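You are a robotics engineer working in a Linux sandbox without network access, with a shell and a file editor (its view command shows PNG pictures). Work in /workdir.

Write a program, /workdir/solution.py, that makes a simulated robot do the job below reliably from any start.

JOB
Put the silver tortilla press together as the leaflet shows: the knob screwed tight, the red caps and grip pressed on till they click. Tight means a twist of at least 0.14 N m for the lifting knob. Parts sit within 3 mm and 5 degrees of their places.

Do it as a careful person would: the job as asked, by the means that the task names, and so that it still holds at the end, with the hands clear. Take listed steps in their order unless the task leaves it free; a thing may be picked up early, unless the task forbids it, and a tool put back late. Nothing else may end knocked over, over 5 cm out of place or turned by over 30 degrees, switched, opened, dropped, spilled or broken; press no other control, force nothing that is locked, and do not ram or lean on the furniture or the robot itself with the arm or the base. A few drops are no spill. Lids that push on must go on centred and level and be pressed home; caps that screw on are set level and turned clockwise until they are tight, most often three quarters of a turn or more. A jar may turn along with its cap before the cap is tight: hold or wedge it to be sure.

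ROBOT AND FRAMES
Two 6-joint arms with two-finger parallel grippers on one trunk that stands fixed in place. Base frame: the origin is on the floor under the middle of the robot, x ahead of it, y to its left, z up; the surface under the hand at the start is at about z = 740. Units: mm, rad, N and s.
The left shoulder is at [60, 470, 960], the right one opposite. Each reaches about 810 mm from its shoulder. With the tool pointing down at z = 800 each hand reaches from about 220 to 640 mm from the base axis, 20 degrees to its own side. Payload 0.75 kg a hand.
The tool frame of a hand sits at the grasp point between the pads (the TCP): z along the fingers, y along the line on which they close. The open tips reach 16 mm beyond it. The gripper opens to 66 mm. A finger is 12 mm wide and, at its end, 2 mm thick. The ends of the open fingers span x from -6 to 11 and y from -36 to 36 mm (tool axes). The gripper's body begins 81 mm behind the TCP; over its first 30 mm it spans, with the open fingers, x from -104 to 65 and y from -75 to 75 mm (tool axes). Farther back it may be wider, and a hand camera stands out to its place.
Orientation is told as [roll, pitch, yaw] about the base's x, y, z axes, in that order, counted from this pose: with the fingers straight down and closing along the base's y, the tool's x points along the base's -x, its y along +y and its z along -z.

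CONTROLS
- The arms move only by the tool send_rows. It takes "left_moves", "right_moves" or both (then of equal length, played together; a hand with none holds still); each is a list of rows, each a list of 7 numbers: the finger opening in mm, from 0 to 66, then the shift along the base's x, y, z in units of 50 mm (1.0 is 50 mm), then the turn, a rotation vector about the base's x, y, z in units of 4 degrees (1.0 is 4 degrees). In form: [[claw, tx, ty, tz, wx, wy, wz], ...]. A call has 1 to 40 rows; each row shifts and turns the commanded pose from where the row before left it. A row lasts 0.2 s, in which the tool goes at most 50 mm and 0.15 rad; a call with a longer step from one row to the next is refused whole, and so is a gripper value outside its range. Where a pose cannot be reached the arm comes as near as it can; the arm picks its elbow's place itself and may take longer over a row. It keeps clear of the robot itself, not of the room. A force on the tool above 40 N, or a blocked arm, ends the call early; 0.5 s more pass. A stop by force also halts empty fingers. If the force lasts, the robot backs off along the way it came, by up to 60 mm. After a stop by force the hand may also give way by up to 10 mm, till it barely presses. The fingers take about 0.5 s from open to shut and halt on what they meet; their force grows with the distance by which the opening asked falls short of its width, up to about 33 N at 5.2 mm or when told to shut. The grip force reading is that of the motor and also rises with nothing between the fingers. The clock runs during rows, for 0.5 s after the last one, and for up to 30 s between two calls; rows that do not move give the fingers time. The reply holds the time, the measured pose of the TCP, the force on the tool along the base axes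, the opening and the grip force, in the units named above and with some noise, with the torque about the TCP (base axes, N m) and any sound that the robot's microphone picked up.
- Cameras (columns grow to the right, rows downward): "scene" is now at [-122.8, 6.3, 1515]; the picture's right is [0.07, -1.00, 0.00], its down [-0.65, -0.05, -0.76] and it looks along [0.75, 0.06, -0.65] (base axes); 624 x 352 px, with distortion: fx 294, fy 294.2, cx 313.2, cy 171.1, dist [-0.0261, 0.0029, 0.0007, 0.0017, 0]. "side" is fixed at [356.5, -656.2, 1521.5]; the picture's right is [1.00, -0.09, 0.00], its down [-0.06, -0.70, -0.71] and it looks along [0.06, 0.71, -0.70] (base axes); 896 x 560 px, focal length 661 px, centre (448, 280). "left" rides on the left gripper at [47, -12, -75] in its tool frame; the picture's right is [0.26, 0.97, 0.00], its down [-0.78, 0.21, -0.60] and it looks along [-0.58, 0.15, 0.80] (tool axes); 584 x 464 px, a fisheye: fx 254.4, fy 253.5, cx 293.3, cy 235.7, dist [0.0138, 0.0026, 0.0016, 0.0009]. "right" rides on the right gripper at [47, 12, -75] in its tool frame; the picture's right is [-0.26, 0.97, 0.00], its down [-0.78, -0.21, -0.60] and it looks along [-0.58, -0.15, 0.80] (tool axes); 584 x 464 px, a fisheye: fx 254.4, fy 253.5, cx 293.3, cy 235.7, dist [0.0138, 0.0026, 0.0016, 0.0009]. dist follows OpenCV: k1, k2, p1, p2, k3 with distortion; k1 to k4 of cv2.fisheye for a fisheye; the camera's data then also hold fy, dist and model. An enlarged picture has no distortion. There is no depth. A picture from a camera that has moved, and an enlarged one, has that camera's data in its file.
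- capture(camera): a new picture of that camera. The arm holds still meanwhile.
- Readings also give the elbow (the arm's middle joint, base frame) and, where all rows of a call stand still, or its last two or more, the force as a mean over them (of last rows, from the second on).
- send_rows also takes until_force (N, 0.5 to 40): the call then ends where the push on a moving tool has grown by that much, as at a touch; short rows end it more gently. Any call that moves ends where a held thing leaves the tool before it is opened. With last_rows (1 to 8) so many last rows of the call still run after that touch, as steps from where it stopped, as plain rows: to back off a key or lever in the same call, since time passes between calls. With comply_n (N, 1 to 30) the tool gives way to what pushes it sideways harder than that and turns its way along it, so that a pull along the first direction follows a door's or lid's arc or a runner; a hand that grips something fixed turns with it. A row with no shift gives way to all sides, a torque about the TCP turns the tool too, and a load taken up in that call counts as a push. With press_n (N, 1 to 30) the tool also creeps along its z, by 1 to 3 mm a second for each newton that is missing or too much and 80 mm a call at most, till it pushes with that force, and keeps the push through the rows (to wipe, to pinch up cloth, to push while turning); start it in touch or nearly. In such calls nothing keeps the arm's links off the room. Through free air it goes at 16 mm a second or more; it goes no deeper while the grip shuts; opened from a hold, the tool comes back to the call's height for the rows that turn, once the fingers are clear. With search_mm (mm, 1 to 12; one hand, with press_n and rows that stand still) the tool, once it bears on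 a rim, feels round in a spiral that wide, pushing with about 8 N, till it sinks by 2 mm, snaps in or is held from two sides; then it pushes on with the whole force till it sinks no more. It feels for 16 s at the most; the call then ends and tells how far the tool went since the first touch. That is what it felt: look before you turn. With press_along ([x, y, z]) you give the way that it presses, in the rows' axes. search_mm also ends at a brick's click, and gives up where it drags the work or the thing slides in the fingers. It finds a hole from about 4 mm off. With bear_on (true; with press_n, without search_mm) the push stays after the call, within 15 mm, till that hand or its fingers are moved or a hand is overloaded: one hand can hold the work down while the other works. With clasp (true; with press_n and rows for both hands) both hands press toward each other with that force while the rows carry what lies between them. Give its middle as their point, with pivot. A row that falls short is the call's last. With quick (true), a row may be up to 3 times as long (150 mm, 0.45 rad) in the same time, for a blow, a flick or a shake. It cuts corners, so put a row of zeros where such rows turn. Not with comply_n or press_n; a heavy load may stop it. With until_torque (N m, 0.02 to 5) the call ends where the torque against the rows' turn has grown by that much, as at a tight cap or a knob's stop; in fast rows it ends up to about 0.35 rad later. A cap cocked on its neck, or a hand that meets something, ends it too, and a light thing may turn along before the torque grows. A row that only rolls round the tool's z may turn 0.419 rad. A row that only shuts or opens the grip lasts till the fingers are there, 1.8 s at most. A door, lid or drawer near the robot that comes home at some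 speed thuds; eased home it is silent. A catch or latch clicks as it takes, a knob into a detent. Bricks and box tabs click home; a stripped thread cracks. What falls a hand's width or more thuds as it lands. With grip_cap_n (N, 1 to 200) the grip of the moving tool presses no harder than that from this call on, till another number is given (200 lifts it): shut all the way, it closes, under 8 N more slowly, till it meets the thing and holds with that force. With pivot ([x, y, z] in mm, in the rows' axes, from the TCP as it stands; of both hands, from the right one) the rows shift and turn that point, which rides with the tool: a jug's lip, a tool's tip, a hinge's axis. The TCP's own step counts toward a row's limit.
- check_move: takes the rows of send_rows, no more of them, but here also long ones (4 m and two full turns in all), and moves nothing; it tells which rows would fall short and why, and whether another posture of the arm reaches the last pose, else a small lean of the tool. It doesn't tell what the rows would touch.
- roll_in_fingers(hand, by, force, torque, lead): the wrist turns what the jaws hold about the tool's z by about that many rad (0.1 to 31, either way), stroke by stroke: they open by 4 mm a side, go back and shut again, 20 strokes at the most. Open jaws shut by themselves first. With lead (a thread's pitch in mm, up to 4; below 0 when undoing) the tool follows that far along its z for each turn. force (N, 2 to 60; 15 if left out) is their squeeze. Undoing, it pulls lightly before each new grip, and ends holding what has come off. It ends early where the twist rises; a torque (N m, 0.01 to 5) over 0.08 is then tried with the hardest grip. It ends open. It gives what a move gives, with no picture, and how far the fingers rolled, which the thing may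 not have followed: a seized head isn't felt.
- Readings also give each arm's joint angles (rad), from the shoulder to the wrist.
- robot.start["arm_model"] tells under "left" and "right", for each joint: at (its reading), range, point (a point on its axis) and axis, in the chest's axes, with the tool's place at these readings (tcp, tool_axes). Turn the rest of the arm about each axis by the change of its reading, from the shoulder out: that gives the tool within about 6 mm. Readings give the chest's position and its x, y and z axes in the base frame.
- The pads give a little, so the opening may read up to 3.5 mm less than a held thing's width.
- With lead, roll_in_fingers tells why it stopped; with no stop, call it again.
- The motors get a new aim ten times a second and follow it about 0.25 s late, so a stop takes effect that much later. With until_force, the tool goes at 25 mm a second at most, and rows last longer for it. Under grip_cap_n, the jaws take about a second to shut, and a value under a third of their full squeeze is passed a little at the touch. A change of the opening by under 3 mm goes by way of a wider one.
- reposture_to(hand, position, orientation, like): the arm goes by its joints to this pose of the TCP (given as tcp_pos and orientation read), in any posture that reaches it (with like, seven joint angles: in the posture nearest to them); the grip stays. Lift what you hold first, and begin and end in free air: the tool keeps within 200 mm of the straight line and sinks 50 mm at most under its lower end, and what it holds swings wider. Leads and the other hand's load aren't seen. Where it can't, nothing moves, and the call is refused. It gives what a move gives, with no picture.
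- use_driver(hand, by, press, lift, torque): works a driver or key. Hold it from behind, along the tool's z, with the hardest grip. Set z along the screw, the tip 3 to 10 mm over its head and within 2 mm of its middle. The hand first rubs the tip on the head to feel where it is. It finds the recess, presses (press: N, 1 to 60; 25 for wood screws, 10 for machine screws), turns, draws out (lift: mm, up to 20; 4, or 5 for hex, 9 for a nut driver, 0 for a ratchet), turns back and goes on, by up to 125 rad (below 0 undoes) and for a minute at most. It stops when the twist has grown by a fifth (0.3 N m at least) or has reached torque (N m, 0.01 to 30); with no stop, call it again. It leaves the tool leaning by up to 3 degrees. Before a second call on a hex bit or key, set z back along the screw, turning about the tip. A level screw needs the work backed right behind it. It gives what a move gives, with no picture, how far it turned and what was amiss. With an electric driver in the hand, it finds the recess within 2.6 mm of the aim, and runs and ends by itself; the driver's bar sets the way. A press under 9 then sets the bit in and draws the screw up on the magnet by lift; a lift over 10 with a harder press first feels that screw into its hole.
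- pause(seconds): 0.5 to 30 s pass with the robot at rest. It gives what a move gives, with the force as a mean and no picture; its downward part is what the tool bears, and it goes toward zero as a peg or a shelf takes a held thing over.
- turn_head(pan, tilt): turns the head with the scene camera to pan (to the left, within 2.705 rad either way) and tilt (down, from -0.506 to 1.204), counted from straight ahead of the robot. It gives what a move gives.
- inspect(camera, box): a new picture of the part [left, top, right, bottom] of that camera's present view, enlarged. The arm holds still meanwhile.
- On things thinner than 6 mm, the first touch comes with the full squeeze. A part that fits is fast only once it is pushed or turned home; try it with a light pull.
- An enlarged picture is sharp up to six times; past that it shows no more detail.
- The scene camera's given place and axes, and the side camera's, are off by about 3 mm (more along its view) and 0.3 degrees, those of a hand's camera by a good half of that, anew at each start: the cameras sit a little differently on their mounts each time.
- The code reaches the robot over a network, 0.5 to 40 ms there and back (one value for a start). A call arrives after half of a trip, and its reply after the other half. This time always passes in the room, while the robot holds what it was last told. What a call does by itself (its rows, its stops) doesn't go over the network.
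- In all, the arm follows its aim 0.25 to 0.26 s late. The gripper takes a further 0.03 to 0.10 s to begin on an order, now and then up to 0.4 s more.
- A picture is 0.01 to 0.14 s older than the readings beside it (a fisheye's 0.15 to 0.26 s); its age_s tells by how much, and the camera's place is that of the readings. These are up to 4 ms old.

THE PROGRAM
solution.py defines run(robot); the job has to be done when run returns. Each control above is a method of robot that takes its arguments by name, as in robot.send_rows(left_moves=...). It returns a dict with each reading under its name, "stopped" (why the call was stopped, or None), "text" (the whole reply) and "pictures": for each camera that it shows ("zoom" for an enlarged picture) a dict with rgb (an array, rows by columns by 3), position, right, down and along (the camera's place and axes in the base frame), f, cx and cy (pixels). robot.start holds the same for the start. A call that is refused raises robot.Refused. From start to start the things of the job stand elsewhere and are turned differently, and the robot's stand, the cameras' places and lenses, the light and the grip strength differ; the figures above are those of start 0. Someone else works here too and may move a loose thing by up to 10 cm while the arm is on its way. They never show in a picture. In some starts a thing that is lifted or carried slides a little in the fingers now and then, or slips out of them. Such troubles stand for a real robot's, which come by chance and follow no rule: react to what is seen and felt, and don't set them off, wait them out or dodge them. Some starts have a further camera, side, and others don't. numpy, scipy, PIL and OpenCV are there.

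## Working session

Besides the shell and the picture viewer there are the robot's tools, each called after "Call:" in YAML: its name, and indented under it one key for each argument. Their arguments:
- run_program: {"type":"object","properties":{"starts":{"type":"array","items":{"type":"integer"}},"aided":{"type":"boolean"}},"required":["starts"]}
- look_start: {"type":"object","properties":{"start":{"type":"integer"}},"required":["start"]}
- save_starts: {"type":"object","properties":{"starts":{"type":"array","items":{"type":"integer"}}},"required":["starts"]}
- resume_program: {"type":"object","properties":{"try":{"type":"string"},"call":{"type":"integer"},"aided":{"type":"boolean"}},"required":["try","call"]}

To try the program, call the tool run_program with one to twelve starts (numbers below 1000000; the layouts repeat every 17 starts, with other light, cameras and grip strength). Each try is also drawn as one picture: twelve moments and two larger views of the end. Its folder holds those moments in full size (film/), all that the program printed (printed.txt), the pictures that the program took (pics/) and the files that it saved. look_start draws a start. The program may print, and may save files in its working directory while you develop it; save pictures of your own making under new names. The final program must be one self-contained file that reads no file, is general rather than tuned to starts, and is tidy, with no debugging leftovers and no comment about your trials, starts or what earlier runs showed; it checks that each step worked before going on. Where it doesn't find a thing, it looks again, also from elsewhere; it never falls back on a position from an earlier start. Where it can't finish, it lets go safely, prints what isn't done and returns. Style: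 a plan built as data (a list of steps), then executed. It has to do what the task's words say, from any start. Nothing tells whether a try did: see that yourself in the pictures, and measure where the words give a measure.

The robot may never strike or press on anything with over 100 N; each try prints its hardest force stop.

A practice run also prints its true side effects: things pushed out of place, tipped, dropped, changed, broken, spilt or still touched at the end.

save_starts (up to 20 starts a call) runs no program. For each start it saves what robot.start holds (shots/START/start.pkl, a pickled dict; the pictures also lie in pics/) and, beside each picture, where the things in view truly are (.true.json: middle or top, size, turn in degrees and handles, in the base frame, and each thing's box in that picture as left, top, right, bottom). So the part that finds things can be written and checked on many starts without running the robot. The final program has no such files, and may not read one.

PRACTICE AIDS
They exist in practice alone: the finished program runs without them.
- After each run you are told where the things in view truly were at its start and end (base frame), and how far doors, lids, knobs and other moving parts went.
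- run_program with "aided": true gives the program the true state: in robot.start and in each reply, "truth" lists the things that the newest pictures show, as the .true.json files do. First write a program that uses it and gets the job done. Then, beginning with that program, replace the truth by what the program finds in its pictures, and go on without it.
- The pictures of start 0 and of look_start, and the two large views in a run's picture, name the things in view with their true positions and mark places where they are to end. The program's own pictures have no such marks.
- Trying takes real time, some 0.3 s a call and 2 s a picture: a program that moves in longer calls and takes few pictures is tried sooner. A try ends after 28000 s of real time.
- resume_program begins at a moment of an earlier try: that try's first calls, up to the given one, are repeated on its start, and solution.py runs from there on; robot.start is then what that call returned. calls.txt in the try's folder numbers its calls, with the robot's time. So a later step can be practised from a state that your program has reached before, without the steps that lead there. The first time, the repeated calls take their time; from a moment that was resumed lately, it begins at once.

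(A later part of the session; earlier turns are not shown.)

```bash
cd /workdir; cat src/k_look.py src/k_find.py
```

```text
NEAR, FAR, LOST = 3.0, 15.0, 32.0
IN_FINGERS = (2.5, 1.0, 2.5, 0.03, 0.12, 0.03)


def slack(part, room, shift, span):
    """A frame at the point about which the part would turn, as loose as its pose is in doubt."""
    if isinstance(part.parent, Part):
        tip = pose(None, part.seat.tip)
        frame = Frame(part.T @ tip, part.seat.play, part.parent)
        frame.start = part.seat.T @ tip
        return frame
    if part.parent is not None:
        return Frame(pose(None, PINCH), IN_FINGERS, part.parent)
    spread = vec(3, 3, 1, 0.012, 0.012, 0.04) if span == NEAR else vec(4, 4, 1.5, 0.03, 0.03, min(7 / part.solid.radius, 0.2))
    spread[5] *= not part.kind.round or abs(part.T[2, 2]) < 0.9
    frame = Frame(pose(None, part.middle), spread, shift)
    if part.kind is BASE:
        frame.start = room.standing(part.T) @ inv(part.T) @ frame.T
    return frame


def swings(part, hands):
    """The turns with which a part is sought by the hand that carries it and by any other: it may have swivelled
    between the fingers, or on what it stands on."""
    step, held, pads = 7 / part.solid.radius, any(hand.held is part for hand in hands), part.parent.world[:3, 1]
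    options = (int(0.42 / step), pads), (int(step < 0.2 and (part.kind.round or not held)), pads if held else Z)
    return [[k * step * axis for k in range(-count, count + 1)] for count, axis in options]


def rummage(shots, lever, blockers):
    """Finds the lever where it lies in its fork; there it can only have slid along its bar and swung aside."""
    frame, found = lever.parent, []
    frame.T = frame.start
    slides, axes = np.arange(-22, 22.1, 0.5), frame.world[:3, :3]
    for yaw in np.arange(-4, 5) * 0.015:
        trial = swung(lever, yaw * axes[:, 2])
        scores = sum(sweep_scores(view, Frame(camera.world), trial, blockers, slides[:, None] * axes[:, 1], 1)
                     for view, camera in shots) - 0.002 * np.abs(slides)
        found.append((scores.max(), slides[scores.argmax()], yaw))
    _, slide, yaw = max(found)
    frame.T = frame.start = frame.T @ pose(rot(yaw * Z), slide * Y)


def align(shots, hands, parts, span, floor):
    """Fits the hands, the parts and all that is joined to them to the pictures.

    Gives how well the parts show, 1 being a sure sighting; under the floor, the fit is undone."""
    room, both = hands[0].room, (hands[0], hands[0].other)
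    bodies = [p for p in room.parts if any(p.root is q.root for q in parts)]
    before = [(f, f.parent, f.T) for f in bodies + [h.tool for h in hands]]
    shift = Frame(np.eye(4), (room.doubt, room.doubt, 0, 0, 0, 0) if span == LOST else None)
    frames = [slack(p, room, shift, span) for p in bodies]
    for part, frame in zip(bodies, frames):
        part.attach(frame)
    for hand in both:
        hand.tool.start, hand.tool.spread = hand.tool.T, np.repeat(hand.doubt, 3) if hand in hands else None
    blockers = [p for p in room.parts if p.found and p not in bodies] + both[0].shapes() + both[1].shapes() + [room.sockets]
    if span == NEAR:
        fit(shots, bodies, blockers, NEAR + 1)
    else:
        sought = [p for p in bodies if (p in parts or p.solid.radius > 60) and p.seat is not LEVER_SEAT]
        track(shots, bodies, blockers, {p: swings(p, both) for p in sought}, span)
    for lever in (p for p in parts if p.seat is LEVER_SEAT):
        rummage(shots, lever, [b for b in bodies + blockers if b is not lever])
        fit(shots, bodies, blockers, 1.0)
    drift, shift.T = shift.T[:3, 3] * (1, 1, 0), np.eye(4)
    for part, (_, parent, _) in zip(bodies, before):
        part.attach(parent)
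    quality = min(p.score / p.kind.score for p in parts)
    if quality < floor:
        for frame, _, T in before:
            frame.T = T
    elif span == LOST and any(p.root.parent is None for p in parts):
        room.shift(drift)
    return quality


def true_view(shot):
    view, camera = shot
    view.T = camera.world
    return view


def check_stance(hand, part, shot):
    """From close by, makes sure that a red or dark part lies the way round that the head saw."""
    best = examine(true_view(shot), hand.room, part, part.T, hand.shapes())
    part.seen_close = max(best.score, part.score) > 0.75 * part.kind.score
    if part.seen_close and best.score > part.score - 0.03 and best.T[:3, 2] @ part.T[:3, 2] < 0.85:
        part.T = best.T
        raise Trouble(f'the {part.name} lies another way round')


def look(hands, parts, span=NEAR):
    """Takes pictures with the hands' cameras and learns from them where the fingers and the parts truly are."""
    reply = hands[0].robot.pause(seconds=0.5)
    for hand in hands:
        hand.read(reply)
        if hand.held is not None and not hand.feels():
            raise Trouble(f'the {hand.held.name} is no longer in the fingers')
    shots, floor, seen = [hand.shot() for hand in hands], 0.6, False
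    for s, enough in ((NEAR, 0.75), (FAR, 0.6), (LOST, 0.6)):
        if s >= span:
            quality = align(shots, hands, parts, s, floor)
            if quality >= floor:
                floor, seen = quality + 0.1, True
            if floor >= enough + 0.1:
                break
    part = parts[0]
    if part.parent is None and part.seat is None:
        if part.solid.tone != 'any' and not part.seen_close:
            check_stance(hands[0], part, shots[0])
        part.missed = [] if seen else part.missed + [part.middle]
    if not seen:
        raise Unseen(f'the {min(parts, key=lambda p: p.score / p.kind.score).name} is not where it should be')
    for hand in hands:
        if hand.held in parts:
            hand.true_lens()
        if parts != [hand.held]:
            hand.doubt = vec(2.0, 0.015)
def find_board(view):
    """The pose of the blue board in a picture of the whole bench, or None."""
    c = view.level(0)
    blue = (c[..., 2] - c[..., 0] > 22) & (c[..., 2] > c[..., 1])
    count, labels, stats, _ = cv2.connectedComponentsWithStats(blue.astype(np.uint8))
    if count < 2:
        return None
    uv = np.argwhere(labels == 1 + stats[1:, 4].argmax())[:, ::-1]
    middle, size, angle = cv2.minAreaRect(view.on_level(uv, BOARD_TOP)[:, :2].astype(np.float32))
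    if abs(min(size) - 335) < 30 and abs(max(size) - 785) < 40:
        yaw = np.radians(angle + 90 * (size[0] > size[1]))
        board = Frame(pose(rot(Z * wrap(2 * yaw) / 2), (*middle, 0)), (10, 10, 0, 0, 0, 0.03), solid=BOARD)
        fit([(view, Frame(view.T))], [board], reach=8.0, finest=2.5)
        return board.T


def riding(body, riders):
    """Copies of the parts that ride on a part, placed on a trial frame of it."""
    return [Frame(T, parent=body, solid=solid) for T, solid in riders]


def peaks(view, kind, stands, places, blockers, riders, level, count, spacing):
    """The poses, out of the stands at the places, whose edges fit the picture best; each with its score."""
    camera = Frame(view.T)
    places = places[view.inside(view.project(places), 3)]
    cells = np.unique((places[:, :2] - places[:, :2].min(0, initial=1e4)) // 260, axis=0, return_inverse=True)[1].ravel()
    scores = np.zeros((len(stands), len(places)))
    for cell in set(cells):
        some = places[cells == cell]
        middle = some.mean(0)
        for row, T in zip(scores, stands):
            body = Frame(shifted(T, middle), solid=kind.solid)
            row[cells == cell] = sweep_scores(view, camera, body, blockers + riding(body, riders), some - middle, level,
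                                              100 if spacing else 160)
    found = []
    while len(found) < count and scores.max(initial=0) > 0.03:
        i, j = np.unravel_index(scores.argmax(), scores.shape)
        found.append((scores[i, j], shifted(stands[i], places[j])))
        if spacing:
            scores[:, np.linalg.norm(places - places[j], axis=1) < spacing] = 0
        else:
            scores[[k for k, T in enumerate(stands) if norm(T[:3, :3] - stands[i][:3, :3]) < 0.5]] = 0
    return found


def toned(view, camera, solid, T, blockers):
    """The share of a red, dark or grey piece at T that shows its tone in the picture."""
    if solid.tone == 'any':
        return 1.0
    middle = solid.centre * Z
    core = middle + (solid.edges[:, :3] - middle) * np.resize((0.3, 0.55, 0.8), len(solid.edges))[:, None]
    for other in blockers:
        back = inv(other.world)
        core = core[~other.solid.hides(apply(back @ T, core), apply(back, camera.world[:3, 3]))]
    if len(core) < 10:
        return 0.0

    def values(tone, points):
        return view.sample(view.level(0, tone), view.pixels(apply(inv(camera.world) @ T, points))[None])[0]

    if solid.tone == 'red':
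        return (values('red', core) > 40).mean()
    shows = values('any', core) @ (-1, 0, 1) < 28
    if solid.tone == 'dark':
        shows &= values('dark', core) > np.percentile(values('dark', 3.2 * core - 2.2 * middle), 25) + 40
    return shows.mean()


def mouth_up(view, camera, cap):
    """Whether the cap's end that faces the camera is its open one; None if no end shows well."""
    M = inv(camera.world) @ cap.world
    eye = apply(inv(M), np.zeros(3))
    height = 0.0 if eye[2] < 9 else cap.solid.high[2]
    if abs(unit(eye - height * Z)[2]) < 0.33:
        return None
    disc = grid(X, Y, 8, 1.0)
    r = np.linalg.norm(disc, axis=1)
    red = view.sample(view.level(0)[..., 0], view.pixels(apply(M, disc + height * Z))[None])[0]
    return bool(np.percentile(red[r < 5.5], 12) < 0.87 * np.median(red[(r > 6) & (r < 8.5)]))


def turned_over(part):
    """The pose of a round part with its ends swapped."""
    return part.T @ pose(rot(X * np.pi), part.solid.high[2] * Z)


def examine(view, room, part, guess, hidden_by=()):
    """The part's best resting pose near a guess, as a frame with its score."""
    kind, camera, middle = part.kind, Frame(view.T), apply(guess, part.solid.centre)
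    others = [p for p in room.parts if p.found and p is not part and not p.rides_on(part)]
    blockers, riders = others + [room.sockets, room.board, *hidden_by], room.riders(part)
    scale = view.f[0] / norm(middle - view.T[:3, 3])
    level = int(np.clip(np.log2(np.clip(kind.solid.radius / 30, 1.1, 2.6) * scale) + 0.5, 0, 2))
    places = middle + grid(X, Y, 14 + 0.15 * kind.solid.radius, 1.3 * 2 ** level / scale)
    stands = kind.stands(np.clip(400 / kind.solid.radius, 4, 20))
    starts = []
    for z in sorted(set(room.on_floor(places)[:, 2])):
        level_places = places * (1, 1, 0) + z * Z
        fits = np.sign(z - TABLE - 6) * room.inward(level_places) > (-4 if z > TABLE or kind is BASE else 4)
        starts += peaks(view, kind, stands, level_places[fits], blockers, riders, level, 3, 0)
    tipped = [room.settled(kind, T) for _, T in sorted(starts, key=lambda start: -start[0])[:2] if kind is not BASE]
    for T in [T for T in tipped if T is not None] + [guess]:
        centre = apply(T, kind.solid.centre)
        starts += peaks(view, kind, [shifted(T, -centre)], places - middle + centre, blockers, riders, level, 1, 0)
    found = [Frame(guess, solid=kind.solid)]
    for _, T in starts:
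        T = room.standing(T) if kind is BASE else T
        centre = Frame(pose(None, apply(T, kind.solid.centre)), (5, 5, 0.7, 0.02, 0.02, 0.15))
        body = Frame(inv(centre.T) @ T, parent=centre, solid=kind.solid)
        fit([(view, camera)], [body], blockers + riding(body, riders), 2 * 2 ** level / scale, 0.5 / scale)
        body.T, body.parent = body.world, None
        p = part.points(body.T)
        beside = others if room.in_holder(kind, body.T) else others + [room.sockets]
        buried = [other.solid.depth(apply(inv(other.world), p)) > -1 for other in beside]
        buried.append((room.inward(p) > 3.5) & (p[:, 2] < BOARD_TOP - 5))
        shown = body.count / (visible_edges(view, camera, body, [])[3].sum() + 1)
        body.score *= toned(view, camera, kind.patch, body.T, blockers) ** 2 * (np.any(buried, 0).mean() < 0.08)
        body.score *= 1.0 if kind is BASE else min(1.0, shown / 0.45)
        found.append(body)
    in_holder = found[-1].score > 0.55 and room.in_holder(kind, found[-1].T)
    best = found[-1] if in_holder else max(found, key=lambda b: b.score * b.count ** 0.4)
    best.score += 0.15 * in_holder
    if kind is CAP and mouth_up(view, camera, best) == (apply(inv(best.T), view.T[:3, 3])[2] >= 9):
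        best.T = turned_over(best)
    return best


def candidates(views, room, part):
    """Where in wide pictures the part may be, likeliest first."""
    kind, found = part.kind, []
    stands = kind.stands({LEVER: 6, PIN: 15, BASE: 12, UPPER: 12}.get(kind, 30), (0,) if kind in (CAP, KNOB) else None)
    for view in views:
        scale = view.f[0] / max(view.T[2, 3] - TABLE, 100) / 1.25
        level = int(np.clip(np.log2(2.5 * scale) + 0.5, 0, 2))
        places = room.places(1.3 * 2 ** level / scale)
        places = places[view.inside(view.project(places), 3)]
        for back, solid in room.obstacles(part, room.trunk):
            p = apply(back, places + 15 * Z)
            places = places[(solid.depth(p) < -2.5) & ~solid.hides(p, apply(back, view.T[:3, 3]), -2.0)]
        found += peaks(view, kind, stands, places, [], room.riders(part), level, 4, 24 + 0.3 * kind.solid.radius)
    found = [T for _, T in sorted(found, key=lambda x: -x[0])]
    return [T for i, T in enumerate(found) if all(norm(apply(T - S, kind.solid.centre)) > 12 for S in found[:i])][:8]


class Head:
    """The head's camera, which finds the board and the parts on the bench."""

    def __init__(self, robot, room):
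        self.robot, self.room, self.wide, self.tiles = robot, room, None, []

    def view(self, picture):
        view = View(picture)
        view.T = shifted(view.T, self.room.drift)
        return view

    def overlook(self, pan):
        """Takes a picture of the whole bench; tells whether the board is in it."""
        self.robot.turn_head(pan=pan, tilt=0.93)
        self.wide, self.tiles = self.view(self.robot.capture(camera='scene')['pictures']['scene']), []
        board = find_board(self.wide)
        if board is not None:
            self.room.lay_out(board)
        return board is not None

    def closeup(self, point, size):
        wide = self.wide
        whole = vec(wide.width, wide.height)
        half = whole / wide.height * np.clip(0.5 * size * wide.f[0] / apply(inv(wide.T), point)[2], 30, 120)
        middle = np.clip(wide.project(point), half, whole - half)
        box = np.r_[middle - half, middle + half].astype(int).tolist()
        return self.view(self.robot.inspect(camera='scene', box=box)['pictures']['zoom'])

    def guesses(self, part):
        """The board's holders for the part, then the likeliest places on the whole bench."""
        yield self.room.holders(part.kind)
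        if not self.tiles:
            middle = self.room.board.T[:3, 3] + TABLE * Z
            self.tiles = [self.closeup(middle + (x, y, 0), 340) for x in (-220, 60) for y in (-370, 0, 370)]
        for T in candidates(self.tiles, self.room, part):
            yield [T]

    def sighting(self, part, guess):
        """The part's best pose near a guess. It counts for more where the part was, for less where a hand has missed it."""
        best = examine(self.closeup(apply(guess, part.solid.centre), 2.6 * part.solid.radius), self.room, part, guess)
        middle = apply(best.T, part.solid.centre)
        misses = sum(norm(middle - place) < 20 + 0.2 * part.solid.radius for place in part.missed)
        best.score *= 0.75 ** misses if misses or norm(middle - part.middle) > 10 else 1.2
        return best

    def adopt(self, part, best, share):
        part.found = best.score > share * part.kind.score
        part.seen_close &= norm(apply(best.T, part.solid.centre) - part.middle) < 12
        if part.found and not part.seen_close:
            part.attach(None, best.T)

    def locate(self, parts):
        """Looks for the parts first where they were last seen, then everywhere for those that are not there."""
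        sightings = {part: Frame(part.world) for part in parts}
        for part in [p for p in parts if p.middle[2] > TABLE]:
            sightings[part] = self.sighting(part, part.world)
            self.adopt(part, sightings[part], 0.8)
        for part in [p for p in parts if not p.found]:
            best = sightings[part]
            for group in self.guesses(part):
                best = max([best] + [self.sighting(part, T) for T in group], key=lambda b: b.score)
                if best.score > part.kind.score:
                    break
            self.adopt(part, best, 0.65)
```

```bash
cd /workdir; cat src/k_plan.py src/k_hand.py
```

```text
HEAVY, LIFT_REACH, LAY_REACH = 3.0, 508.0, 545.0


class Hold:
    """A hand's grasp of a part at some pose: the part's turn under it, its cost and the room that the arm takes up."""

    def __init__(self, hand, grasp, turn, opening, cost, spheres):
        self.hand, self.grasp, self.turn, self.opening = hand, grasp, turn, opening
        self.T, self.cost, self.spheres = turn @ grasp.T, cost, spheres
        self.drag = self.helper = None


def cheapest(options):
    return min(options, key=lambda option: option.cost, default=None)


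def strain(hand, poses, postures):
    """How awkward the poses are for the arm and for its camera."""
    q, stretch = np.array(postures), max(hand.chain.stretch(T) for T in poses)
    return ((max(0, stretch - 555) / 30) ** 2 + 6 * max(0, 0.55 - q[:, 4].min()) + 3 * max(0, np.abs(q[:, [3, 5]]).max() - 2.5)
            + 0.1 * abs(q[0, 3]) + 0.03 * abs(q[0, 5]) + 2 * max(0, poses[0][2, :3] @ hand.mount[:3, 2] + 0.35))


def best_hold(hand, grasp, kind, T, way, obstacles, play=22.0, roll=0.15, reach=LIFT_REACH, spare=1.0, skew=0):
    """The best turn of a grasp on a part at T, for the hand to come in and to move on by the way; or None.

    skew: the fingers come in turned by so many degrees, and turn the part as they shut."""
    options, best, opening = [], None, min(66.0, grasp.width + play)
    pinch = pose(None, apply(grasp.T, PINCH))
    turns = np.array([pinch @ turn(a) @ inv(pinch) for a in (skew, -skew)]) if skew else kind.turns
    tools = T @ turns @ grasp.T
    for i in np.flatnonzero((tools[:, 2, 2] < -0.2) & (np.abs(tools[:, 2, 1]) < roll)):
        poses = [tools[i], back(tools[i], 50), shifted(tools[i], way)]
        burden = hand.chain.leverage(tools[i]) * (kind.weight > HEAVY)
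        if burden < reach and hand.chain.stretch(tools[i]) < 615:
            postures = [hand.posture(A, spare) for A in poses]
            if all(q is not None for q in postures) and np.ptp(postures, axis=0).max() < 1.2:
                options.append((strain(hand, poses, postures) + grasp.cost + max(0, burden - 490) / 8 * (reach < np.inf), i, postures))
    for cost, i, postures in sorted(options, key=lambda option: option[0]):
        if best is not None and cost + 0.35 > best.cost:
            break
        spheres = [hand.spheres(postures[0], opening)]
        gap = gap_to(spheres[0], obstacles, 6.0)
        if gap > 0.5:
            spheres += [hand.spheres(q, opening) for q in postures[1:]]
            spheres.append((spheres[0] + spheres[1]) / 2)
            gap = gap_to(np.vstack(spheres[1:]), obstacles, gap)
        if gap > 0.5:
            spheres = np.vstack(spheres)
            cost += 2 / (gap + 1) + (14 - gap_to(spheres[spheres[:, 3] > 14], obstacles, 14.0)) / 7
            if best is None or cost < best.cost:
                best = Hold(hand, grasp, turns[i], opening, cost, spheres)
    return best


def all_holds(hands, grasps, kind, T, way, obstacles, **options):
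    """The possible holds by their (hand, grasp)."""
    found = {(hand, grasp): best_hold(hand, grasp, kind, T, way, obstacles, **options) for hand in hands for grasp in grasps}
    return {key: hold for key, hold in found.items() if hold is not None}


def unrolled(kind, T):
    """The same pose of a lying round part, rolled about its axis so that its y axis is level."""
    if not kind.round or abs(T[2, 2]) > 0.9:
        return T
    return pose(tool_frame(T[:3, 2], np.cross(Z, T[:3, 2])), T[:3, 3])


def lift_of(part):
    """How far a part is raised when it is picked up: a standing pin has to clear its socket."""
    return Z * (70 if part.kind is PIN and part.world[2, 2] > 0.9 else 45)


def drags(hand, part, obstacles):
    """Poses to which a part can be slid, straight and towards the hand's side, shortest first; each with its test."""
    T, beside = part.world, [o for o in obstacles if o[1] is not part.solid]
    toward = unit((hand.chain.shoulder - T[:3, 3]) * (1, 1, 0))
    up = Z * (9 + max(0, hand.room.on_floor(part.middle)[2] - part.points()[:, 2].min()))
    moves = [(far + 0.4 * abs(swerve) + abs(yaw), far, swerve, yaw) for far in range(30, 320, 20)
             for swerve in both_ways(0, 17, 35, 52, 70) for yaw in both_ways(0, 25, 50)]

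    def test(end, steps):
        return cache(lambda: all(gap_to(as_spheres(part.points(between(T, end, s)) + up, 7 * min(1, 2 * s)), beside, 1.0) > 0
                                 for s in np.linspace(1, 0, steps, endpoint=False)))

    ends = [(cost / 150, shifted(pose(rot(Z * np.radians(yaw)) @ T[:3, :3], T[:3, 3]), far * turn(swerve)[:3, :3] @ toward), far)
            for cost, far, swerve, yaw in sorted(moves)]
    return [(cost, end, test(end, far // 20 + 2)) for cost, end, far in ends]


def picks_of(hands, part, obstacles):
    """The holds by which a part can be lifted; a heavy one that lies far out is first dragged nearer."""
    kind, T, way = part.kind, unrolled(part.kind, part.world), lift_of(part)
    part.attach(part.parent, T if part.parent is None else part.T)
    found = all_holds(hands, kind.grasps, kind, T, way, obstacles, reach=np.inf)
    if kind.weight < HEAVY:
        return found or all_holds(hands, kind.grasps, kind, T, way, obstacles, play=11.0, spare=0.4)
    beside = [o for o in obstacles if o[1] is not part.solid]
    options = {hand: drags(hand, part, obstacles) for hand in {hand for hand, _ in found}}
    for (hand, grasp), hold in list(found.items()):
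        if hand.chain.leverage(T @ hold.T) <= LIFT_REACH:
            hold.cost += max(0, hand.chain.leverage(T @ hold.T) - 490) / 8
        else:
            for cost, end, free in options[hand]:
                if hand.chain.leverage(end @ hold.T) < LIFT_REACH - 15 and free() \
                        and all(best_hold(hand, grasp, kind, between(T, end, s), way, beside, reach=np.inf) for s in (1, 0.5)):
                    hold.cost, hold.drag = hold.cost + 1 + cost, end
                    break
            else:
                del found[hand, grasp]
    return found


def slides_of(hands, part, obstacles):
    """Holds that cannot lift a part but slide it to where it can be grasped well."""
    kind, T, room = part.kind, part.world, hands[0].room
    beside = [o for o in obstacles if o[1] is not part.solid]

    def slides(hand, holds, reach):
        for cost, end, free in drags(hand, part, obstacles) if holds else []:
            if room.inward(end[:3, 3]) > 30 and min(hand.chain.stretch(end @ g.T) for g in kind.grasps) < 555 and free() \
                    and all_holds([hand], kind.grasps, kind, end, lift_of(part), beside + [(inv(end), kind.solid)], reach=reach):
                found = {key: hold for key, hold in holds.items() if best_hold(*key, kind, end, 0 * Z, beside, roll=0.3, reach=np.inf)}
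                for hold in found.values():
                    hold.cost, hold.drag = hold.cost + cost, end
                if found:
                    return found
        return {}

    for skew in (0, 14, 26):
        holds = {hand: all_holds([hand], kind.hauls, kind, T, 0 * Z, obstacles, play=22 + skew / 2, roll=0.3, reach=np.inf,
                                 spare=0.5, skew=skew) for hand in hands}
        for reach in (LIFT_REACH + 20, np.inf):
            found = {key: hold for hand in hands for key, hold in slides(hand, holds[hand], reach).items()}
            if found:
                return found
    return {}


def outside(zone, kind, T, margin=8.0):
    """Whether a part at T leaves the zone free; hands reach over low parts, but not over a standing grip."""
    points = apply(T, kind.points)
    return apart(zone, points[::3]) > margin + 85 * (points[:, 2].max() > 810)


def rests(room, part, hands, zone, count):
    """Free resting poses for a part outside a zone, at so many places that lie well for all of the hands."""
    kind, obstacles, found, taken = part.kind, room.obstacles(part), [], []
    places = room.places(20.0)
    cost = sum((np.linalg.norm((places - h.chain.shoulder)[:, :2], axis=1) - 400) ** 2 for h in hands) \
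        + 30 * np.linalg.norm(places - part.middle, axis=1)
    ring = as_spheres(np.zeros((1, 3)), 17 if kind.solid.radius > 60 else 30)
    for place in places[np.argsort(cost)]:
        if all(norm(place - other) > 55 for other in taken) and apart(zone, [place]) > 15 \
                and gap_to(ring + (*(place + Z * (ring[0, 3] + 1)), 0), obstacles, 1.0) > 0:
            for stand in kind.stands(30, [tilt for tilt in kind.tilts if tilt < 180 or part.world[2, 2] < -0.9]):
                T = unrolled(kind, shifted(stand, place))
                points = part.points(T) * (1, 1, 0) + Z * (place[2] + ring[0, 3] + 1)
                if (place[2] == TABLE or room.inward(points).min() > 14) and outside(zone, kind, T, 24) \
                        and gap_to(as_spheres(points, ring[0, 3]), obstacles, 1.0) > 0:
                    found.append(T)
                    taken = [p for p in taken if p is not place] + [place]
            if len(taken) == count:
                break
    return found


def next_hop(room, part, picks, goals, zone):
    """The pick, the resting pose and the hold there that bring a part nearest to being picked by one of the goal holds.

    Its last rest lies outside the zone. Without goals, any rest outside the zone will do."""
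    kind, obstacles = part.kind, room.obstacles(part, *(h.tool for hand, _ in picks for h in (hand, hand.other)))
    first = cheapest(picks.values()).hand
    both = (first, first.other)
    places = [T for hands in (both[:1], both[1:], both) for T in rests(room, part, hands, zone, 4 * len(hands))]
    last = len(places)

    @cache
    def hold(i, key):
        return best_hold(*key, kind, places[i], 45 * Z, obstacles + [(inv(places[i]), kind.solid)])

    def toll(i):
        """Lying round parts may roll."""
        return 4 * (kind.round and abs(places[i][2, 2]) < 0.9) + norm(places[i][:3, 3] - part.middle) / 600

    value = {key: goal.cost for key, goal in goals.items()}
    for level in range(3):
        onward = {i: [hold(i, key).cost + value[key] for key in value if hold(i, key)] if goals else [0]
                  for i in range(len(places) if level else last)}
        onward = {i: min(costs) + toll(i) for i, costs in onward.items() if costs}
        ways = [(picks[key].cost + hold(i, key).cost + cost, i, key) for i, cost in onward.items() for key in picks if hold(i, key)]
        if ways:
            _, i, key = min(ways, key=lambda way: way[0])
            return picks[key], places[i], hold(i, key)
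        for key in [(hand, grasp) for hand in both for grasp in kind.grasps if (hand, grasp) not in value]:
            costs = [hold(i, key).cost + cost + 3 for i, cost in onward.items() if hold(i, key)]
            value.update({key: min(costs)} if costs else {})
        places += rests(room, part, both, [], 5) if zone and level == 0 else []


class Seat:
    """Where a part belongs, as a pose on the part of another seat, with z pointing the way out.

    play: how far the seated part can shift and turn about its tip. mouth: how far out it first meets the other part.
    hover: from how far out it comes in. slants: those of the grasps that can put it there, each with a cost.
    backed: the grasps with which the other hand can hold the part that it goes on.
    spot and views: what the other hand's camera watches, and from where."""

    def __init__(self, kind, on, T, play, hover, mouth, slants=None, tip=(0, 0, 0), backed=(), spot=None, views=(Z,)):
        self.kind, self.on, self.T, self.play, self.tip = kind, on, T, play, np.array(tip, float)
        self.hover, self.mouth, self.backed, self.views = hover, mouth, backed, np.array(views)
        self.grasps = {g: slants[g.slant] if slants else 0 for g in kind.grasps if not g.cost and (not slants or g.slant in slants)}
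        self.on_base = T if on is None else on.on_base @ T
        self.spot = apply(self.on_base, self.tip + mouth * Z) if spot is None else np.array(spot, float)


def pin_seat(y, z):
    return Seat(PIN, BASE_SEAT, pose(rot(Y * -np.pi / 2), (35.8, y, z)), (1.5, 1.5, 3, 0.03, 0.03, 0), 80, 60, {-48: 4, -60: 0.7, -75: 0},
                views=[vec(-0.2, k, 0.9) for k in (1, -1)])


def cap_seat(pin):
    return Seat(CAP, pin, pose(rot(X * np.pi), 11.3 * Z), (0.5, 0.5, 3, 0.01, 0.01, 0), 36, 11.5, {a: max(abs(a) - 40, 0) / 8 for a in SLANTS[:7]},
                backed=PIN.grasps[:11])


BASE_SEAT = Seat(BASE, None, np.eye(4), None, 0, 0)
LOWER_SEAT = Seat(LOWER, BASE_SEAT, pose(None, DISC_Z * Z), (1.5, 1.5, 0.4, 0.004, 0.004, 0.05), 55, 5, spot=(0, 0, 30))
UPPER_SEAT = Seat(UPPER, BASE_SEAT, pose(None, (0, -0.4, 31.6)), (1, 1.4, 0.6, 0.005, 0.005, 0.03), 58, 24,
                  tip=(0, 110.4, 11.7), views=[vec(k * 0.4, 0.4, 1) for k in (1, -1)])
HINGE_PIN = pin_seat(FORK, HINGE_Z)
HINGE_CAP = cap_seat(HINGE_PIN)
KNOB_SEAT = Seat(KNOB, UPPER_SEAT, pose(None, STUD), (0.5, 0.5, 4, 0.01, 0.01, 0), 34, 11.9, {0: 0})
LEVER_SEAT = Seat(LEVER, BASE_SEAT, pose(rot(X * -0.01), (0, -FORK, PIVOT_Z)), (0.4, 2, 0.3, 0.008, 0.02, 0.03), 55, 24,
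                  views=[vec(k * 0.7, -0.1, 1) for k in (1, -1)])
PIVOT_PIN = pin_seat(-FORK, PIVOT_Z)
PIVOT_CAP = cap_seat(PIVOT_PIN)
GRIP_SEAT = Seat(GRIP, LEVER_SEAT, pose(rot(X * -np.pi / 2), 164.5 * Y), (0.5, 0.5, 3, 0.01, 0.01, 0), 55, 35.5,
                 backed=[g for y in (115, 80) for g in flat_grasps(vec(0, y, -1), X, 13.8, LEANS)[::2]])
SEATS = [BASE_SEAT, LOWER_SEAT, UPPER_SEAT, HINGE_PIN, HINGE_CAP, KNOB_SEAT, LEVER_SEAT, PIVOT_PIN, PIVOT_CAP, GRIP_SEAT]


def seat_holds(hands, seat, base, obstacles, spare=1.0):
    """The holds that put a part into its seat when the base stands at that pose, the press built up to there."""
    obstacles = obstacles + [(inv(base @ s.on_base), s.kind.solid) for s in SEATS[:SEATS.index(seat) + 1]]
    T, options = base @ seat.on_base, dict(play=15.0, roll=0.9, reach=LAY_REACH + 15 * (1 - spare), spare=spare)
    found = all_holds(hands, seat.grasps, seat.kind, T, seat.hover * T[:3, 2], obstacles, **options)
    for hold in found.values():
        hold.cost += seat.grasps[hold.grasp]
    if seat.backed and found:
        others, T = {hand.other for hand, _ in found}, base @ seat.on.on_base
        helpers = all_holds(others, seat.backed, seat.on.kind, T, 0 * Z, obstacles, **options)
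        for key, hold in list(found.items()):
            hold.helper = next((h for h in sorted(helpers.values(), key=lambda h: h.cost)
                                if h.hand is not hold.hand and gap_between(h.spheres, hold.spheres) > 22), None)
            if hold.helper is None:
                del found[key]
            else:
                hold.cost += hold.helper.cost
    return found


def lookout(hand, point, sides, busy, nearest=85):
    """A free pose from which the hand's camera sees a point, from one of the sides and past the busy spheres; or None."""
    obstacles, options, best = hand.room.obstacles(hand.tool, hand.other.tool), [], (np.inf, None)
    for side in (rot(Z * a) @ X for a in np.arange(18) * np.pi / 9):
        for R in (tool_frame(lean(tilt, side), np.cross(Z, side)) @ rot(Z * k * np.pi / 2) for tilt in (15, 35, 55) for k in range(4)):
            for distance in nearest + vec(0, 45, 90):
                T = pose(R, point - distance * R[:, 2])
                eye = apply(T, hand.mount[:3, 3])
                options.append((3 * (1 - (unit(sides) @ unit(eye - point)).max()) + distance / 200, T, eye))
    for cost, T, eye in sorted(options, key=lambda option: option[0]):
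        q = hand.posture(T, 1.0) if cost < best[0] else None
        sight = np.c_[np.linspace(eye, point + 40 * unit(eye - point), 10), np.linspace(0, 10, 10)]
        if q is not None and gap_between(sight, busy) > 0:
            spheres, cost = hand.spheres(q, 66), cost + 0.3 * strain(hand, [T], [q])
            if cost < best[0] and gap_between(spheres, busy) > 40 and gap_to(spheres, obstacles) > 25:
                best = cost, T
    return best[1]
class Trouble(Exception):
    """A step did not go as planned."""


class Unseen(Trouble):
    """A part does not show in the pictures where it should."""


class Hand(Arm):
    """An arm in the room: where its fingers truly are, what they hold, and how to move without touching things."""

    def __init__(self, robot, side, reply, room):
        self.wrist = Frame(np.eye(4))
        self.tool = Frame(np.eye(4), parent=self.wrist)
        self.fingers = [Frame(np.eye(4), parent=self.tool, solid=finger_solid(k)) for k in (1, -1)]
        self.palm = Frame(np.eye(4), parent=self.tool, solid=palm_solid())
        self.forearm = Frame(np.eye(4), solid=Solid(50.0).rod((0, 0, 0), Z, (-30, FOREARM + 30), 42).done())
        self.room, self.other, self.doubt = room, None, vec(4.0, 0.05)
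        super().__init__(robot, side, reply)
        self.held = self.grasp = self.way_out = None
        self.lens = np.eye(4)
        self.mount = self.shot()[1].T
        self.home = self.posture(pose(rot(Z * 0.9 * self.chain.sign) @ DOWN, (270, -450 * self.chain.sign, 1040)))

    def read(self, reply):
        super().read(reply)
        self.room.hear(str(reply.get('heard')))
        self.wrist.T = self.T
        elbow, _, axes, _ = self.chain.links(self.q)
        self.forearm.T = pose(axes, elbow)
        for finger, k in zip(self.fingers, (1, -1)):
            finger.T = pose(None, k * self.width / 2 * Y)

    @property
    def now(self):
        return self.tool.world

    def posture(self, T, spare=0.0):
        """The posture for a true pose of the tool, the wrist well bent; None if there is none with that much to spare."""
        T = T @ inv(self.tool.T)
        if self.chain.stretch(T) < 603 - 10 * spare:
            return next((q for q in self.chain.solve(T, 0.04 + 0.08 * spare) if q[4] > 0.2 + 0.1 * spare), None)

    def spheres(self, q, opening=None, load=None):
        """The arm, the hand and its load (points in the tool's frame) as spheres in the room."""
        elbow, wrist, _, T = self.chain.links(q)
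        finger = FINGER + (0, (self.width if opening is None else opening) / 2, 0, 0)
        local = [finger, finger * (1, -1, 1, 1), PALM, [(*self.mount[:3, 3], 15)]]
        local = np.vstack(local + ([] if load is None else [load]))
        local[:, :3] = apply(T @ self.tool.T, local[:, :3])
        return np.vstack([local, as_spheres(np.linspace(wrist, elbow, 7), 40)])

    def load(self):
        """What is held, as small spheres in the tool's frame."""
        if self.held is not None:
            return as_spheres(self.held.points(self.held.T), 1.0)

    def route(self, goal):
        """Postures by which the arm gets to the goal clear of everything, or None."""
        obstacles, other, load = self.room.obstacles(self.tool, self.other.tool), self.other.body(), self.load()

        def gap(q):
            s = self.spheres(q, max(self.width, self.claw), load)
            upper_arm = as_spheres(np.linspace(self.chain.shoulder, self.chain.links(q)[0], 7), 45)
            return min(gap_to(s, obstacles), gap_between(s, other) - 15, gap_between(s[:-7], upper_arm))

        def span(a, b):
            return norm((b - a) * (600, 600, 450, 160, 220, 110))

        def free(a, b):
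            s, whole = 0.0, span(a, b) + 1e-6
            while s < whole:
                q = a + (b - a) * s / whole
                spare = gap(q) - min([margin] + [g + margin / 230 * span(q, end) for end, g in ends])
                if spare < 0:
                    return False
                s += max(12.0, spare)
            return True

        def raised(q):
            T = self.chain.forward(q)
            found = [self.chain.near(shifted(T, d), q, 0.05) for d in (55 * Z, 110 * Z, -70 * T[:3, 2])]
            return [p for p in found if p is not None] + [q + up for up in lifts]

        lifts = [vec(0, -0.16, 0, 0, 0.16, 0), vec(0, -0.32, 0.05, 0, 0.27, 0), vec(0, -0.55, 0.35, 0, 0.2, 0)]
        ways = [[]] + [[p] for q in (self.q, goal, (self.q + goal) / 2) for p in raised(q)]
        ways += [[a, *via, b] for a in raised(self.q) for b in raised(goal) for via in ([], [(a + b) / 2 + lifts[1]], [self.home])]
        ways.sort(key=lambda way: sum(map(span, [self.q] + way, way + [goal])))
        noise = np.random.default_rng(0).normal(size=(120, 2, 6)) * (0.3, 0.2, 0.3, 0.4, 0.3, 0.5) + lifts[1]
        detours = [[raised(self.q)[0], self.q + a, goal + b, raised(goal)[0]] for a, b in noise]
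        for margin, tried in ((28, ways), (16, ways + detours), (7, ways + detours)):
            ends = [(q, min(gap(q), margin) - 4) for q in (self.q, goal)]
            for way in tried:
                way = [np.clip(q, LIMITS[:, 0] + (0.05, 0.05, 0.05, 0.05, 2.0, 0.05), LIMITS[:, 1] - 0.05) for q in way]
                if all(map(free, [self.q] + way, way + [goal])):
                    return way + [goal]

    def shapes(self):
        return self.fingers + [self.palm, self.forearm]

    def body(self):
        return self.spheres(self.q, load=self.load())

    def forget(self):
        """How far the fingers lie from where they are read changes with the posture, all but their roll."""
        self.tool.T = pose(rot(rotvec(self.tool.T[:3, :3]) * (0.3, 0.3, 0.9)), 0.3 * self.tool.T[:3, 3])
        self.doubt = np.maximum(self.doubt, (4.0, 0.03))

    def carry_out(self, path, **options):
        if not self.follow(path, **options):
            raise Trouble(f'the {self.side} hand fell short ({self.reply["stopped"] or "out of reach"})')

    def travel(self, q, within):
        way = None if q is None else self.route(q)
        if way is None:
            raise Trouble(f'the {self.side} hand ' + ('cannot reach so far' if q is None else 'finds no free way'))
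        self.carry_out(self.sweep(way))
        self.settle(q, within)

    def go(self, T, within=4.0):
        """Travels to a pose by a free way."""
        self.forget()
        self.travel(self.posture(T), within)

    def go_home(self):
        if norm(self.q - self.home) > 0.15:
            self.forget()
            self.travel(self.home, 25.0)

    def straight(self, poses, step, start=None):
        """Postures along straight ways through true poses of the tool, or None."""
        path = []
        for T in poses:
            more = self.line(T @ inv(self.tool.T), step, 0.008 * step + 0.02, path[-1] if path else start)
            if more is None:
                return None
            path += more
        return path

    def slide(self, *poses, step=15.0, within=None, point=(0, 0, 0), touching=False):
        path = self.straight(poses, step)
        if path is None:
            raise Trouble(f'the {self.side} hand cannot follow a straight way')
        self.carry_out(path, still=1 if within else 0, touching=touching)
        if within:
            self.settle(path[-1], within, point)

    def pinch(self, grasp, **options):
        """Shuts the fingers, a little higher if they catch on the bench, and checks that they meet the part."""
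        self.grasp = grasp
        self.grip(0, **options)
        if self.reply['stopped']:
            self.slide(shifted(self.now, 1.5 * Z))
            self.grip(0, **options)
        if not self.feels():
            raise Trouble(f'the {self.side} fingers shut to {self.width:.0f} mm, not {grasp.width:.0f}')

    def feels(self):
        return -5.0 < self.width - self.grasp.width < 3.5

    def let_go(self, distance=45.0):
        """Opens the fingers and draws them off what they pinched."""
        self.relax()
        self.grip(min(66, self.grasp.width + 14))
        self.held = self.grasp = self.way_out = None
        self.slide(back(self.now, distance))

    def shot(self):
        """A picture of the hand's camera, with its frame."""
        view = View(self.robot.capture(camera=self.side)['pictures'][self.side])
        return view, Frame(self.lens @ inv(self.T) @ view.T, parent=self.tool)

    def true_lens(self):
        """A held part lies midway between the pads: as far as it seems to lie aside, the camera sits off its place."""
        aside = pose(None, -0.5 * apply(self.held.T @ self.grasp.T, PINCH)[1] * Y)
        self.lens, self.held.T, self.tool.T = aside @ self.lens, aside @ self.held.T, self.tool.T @ inv(aside)
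```

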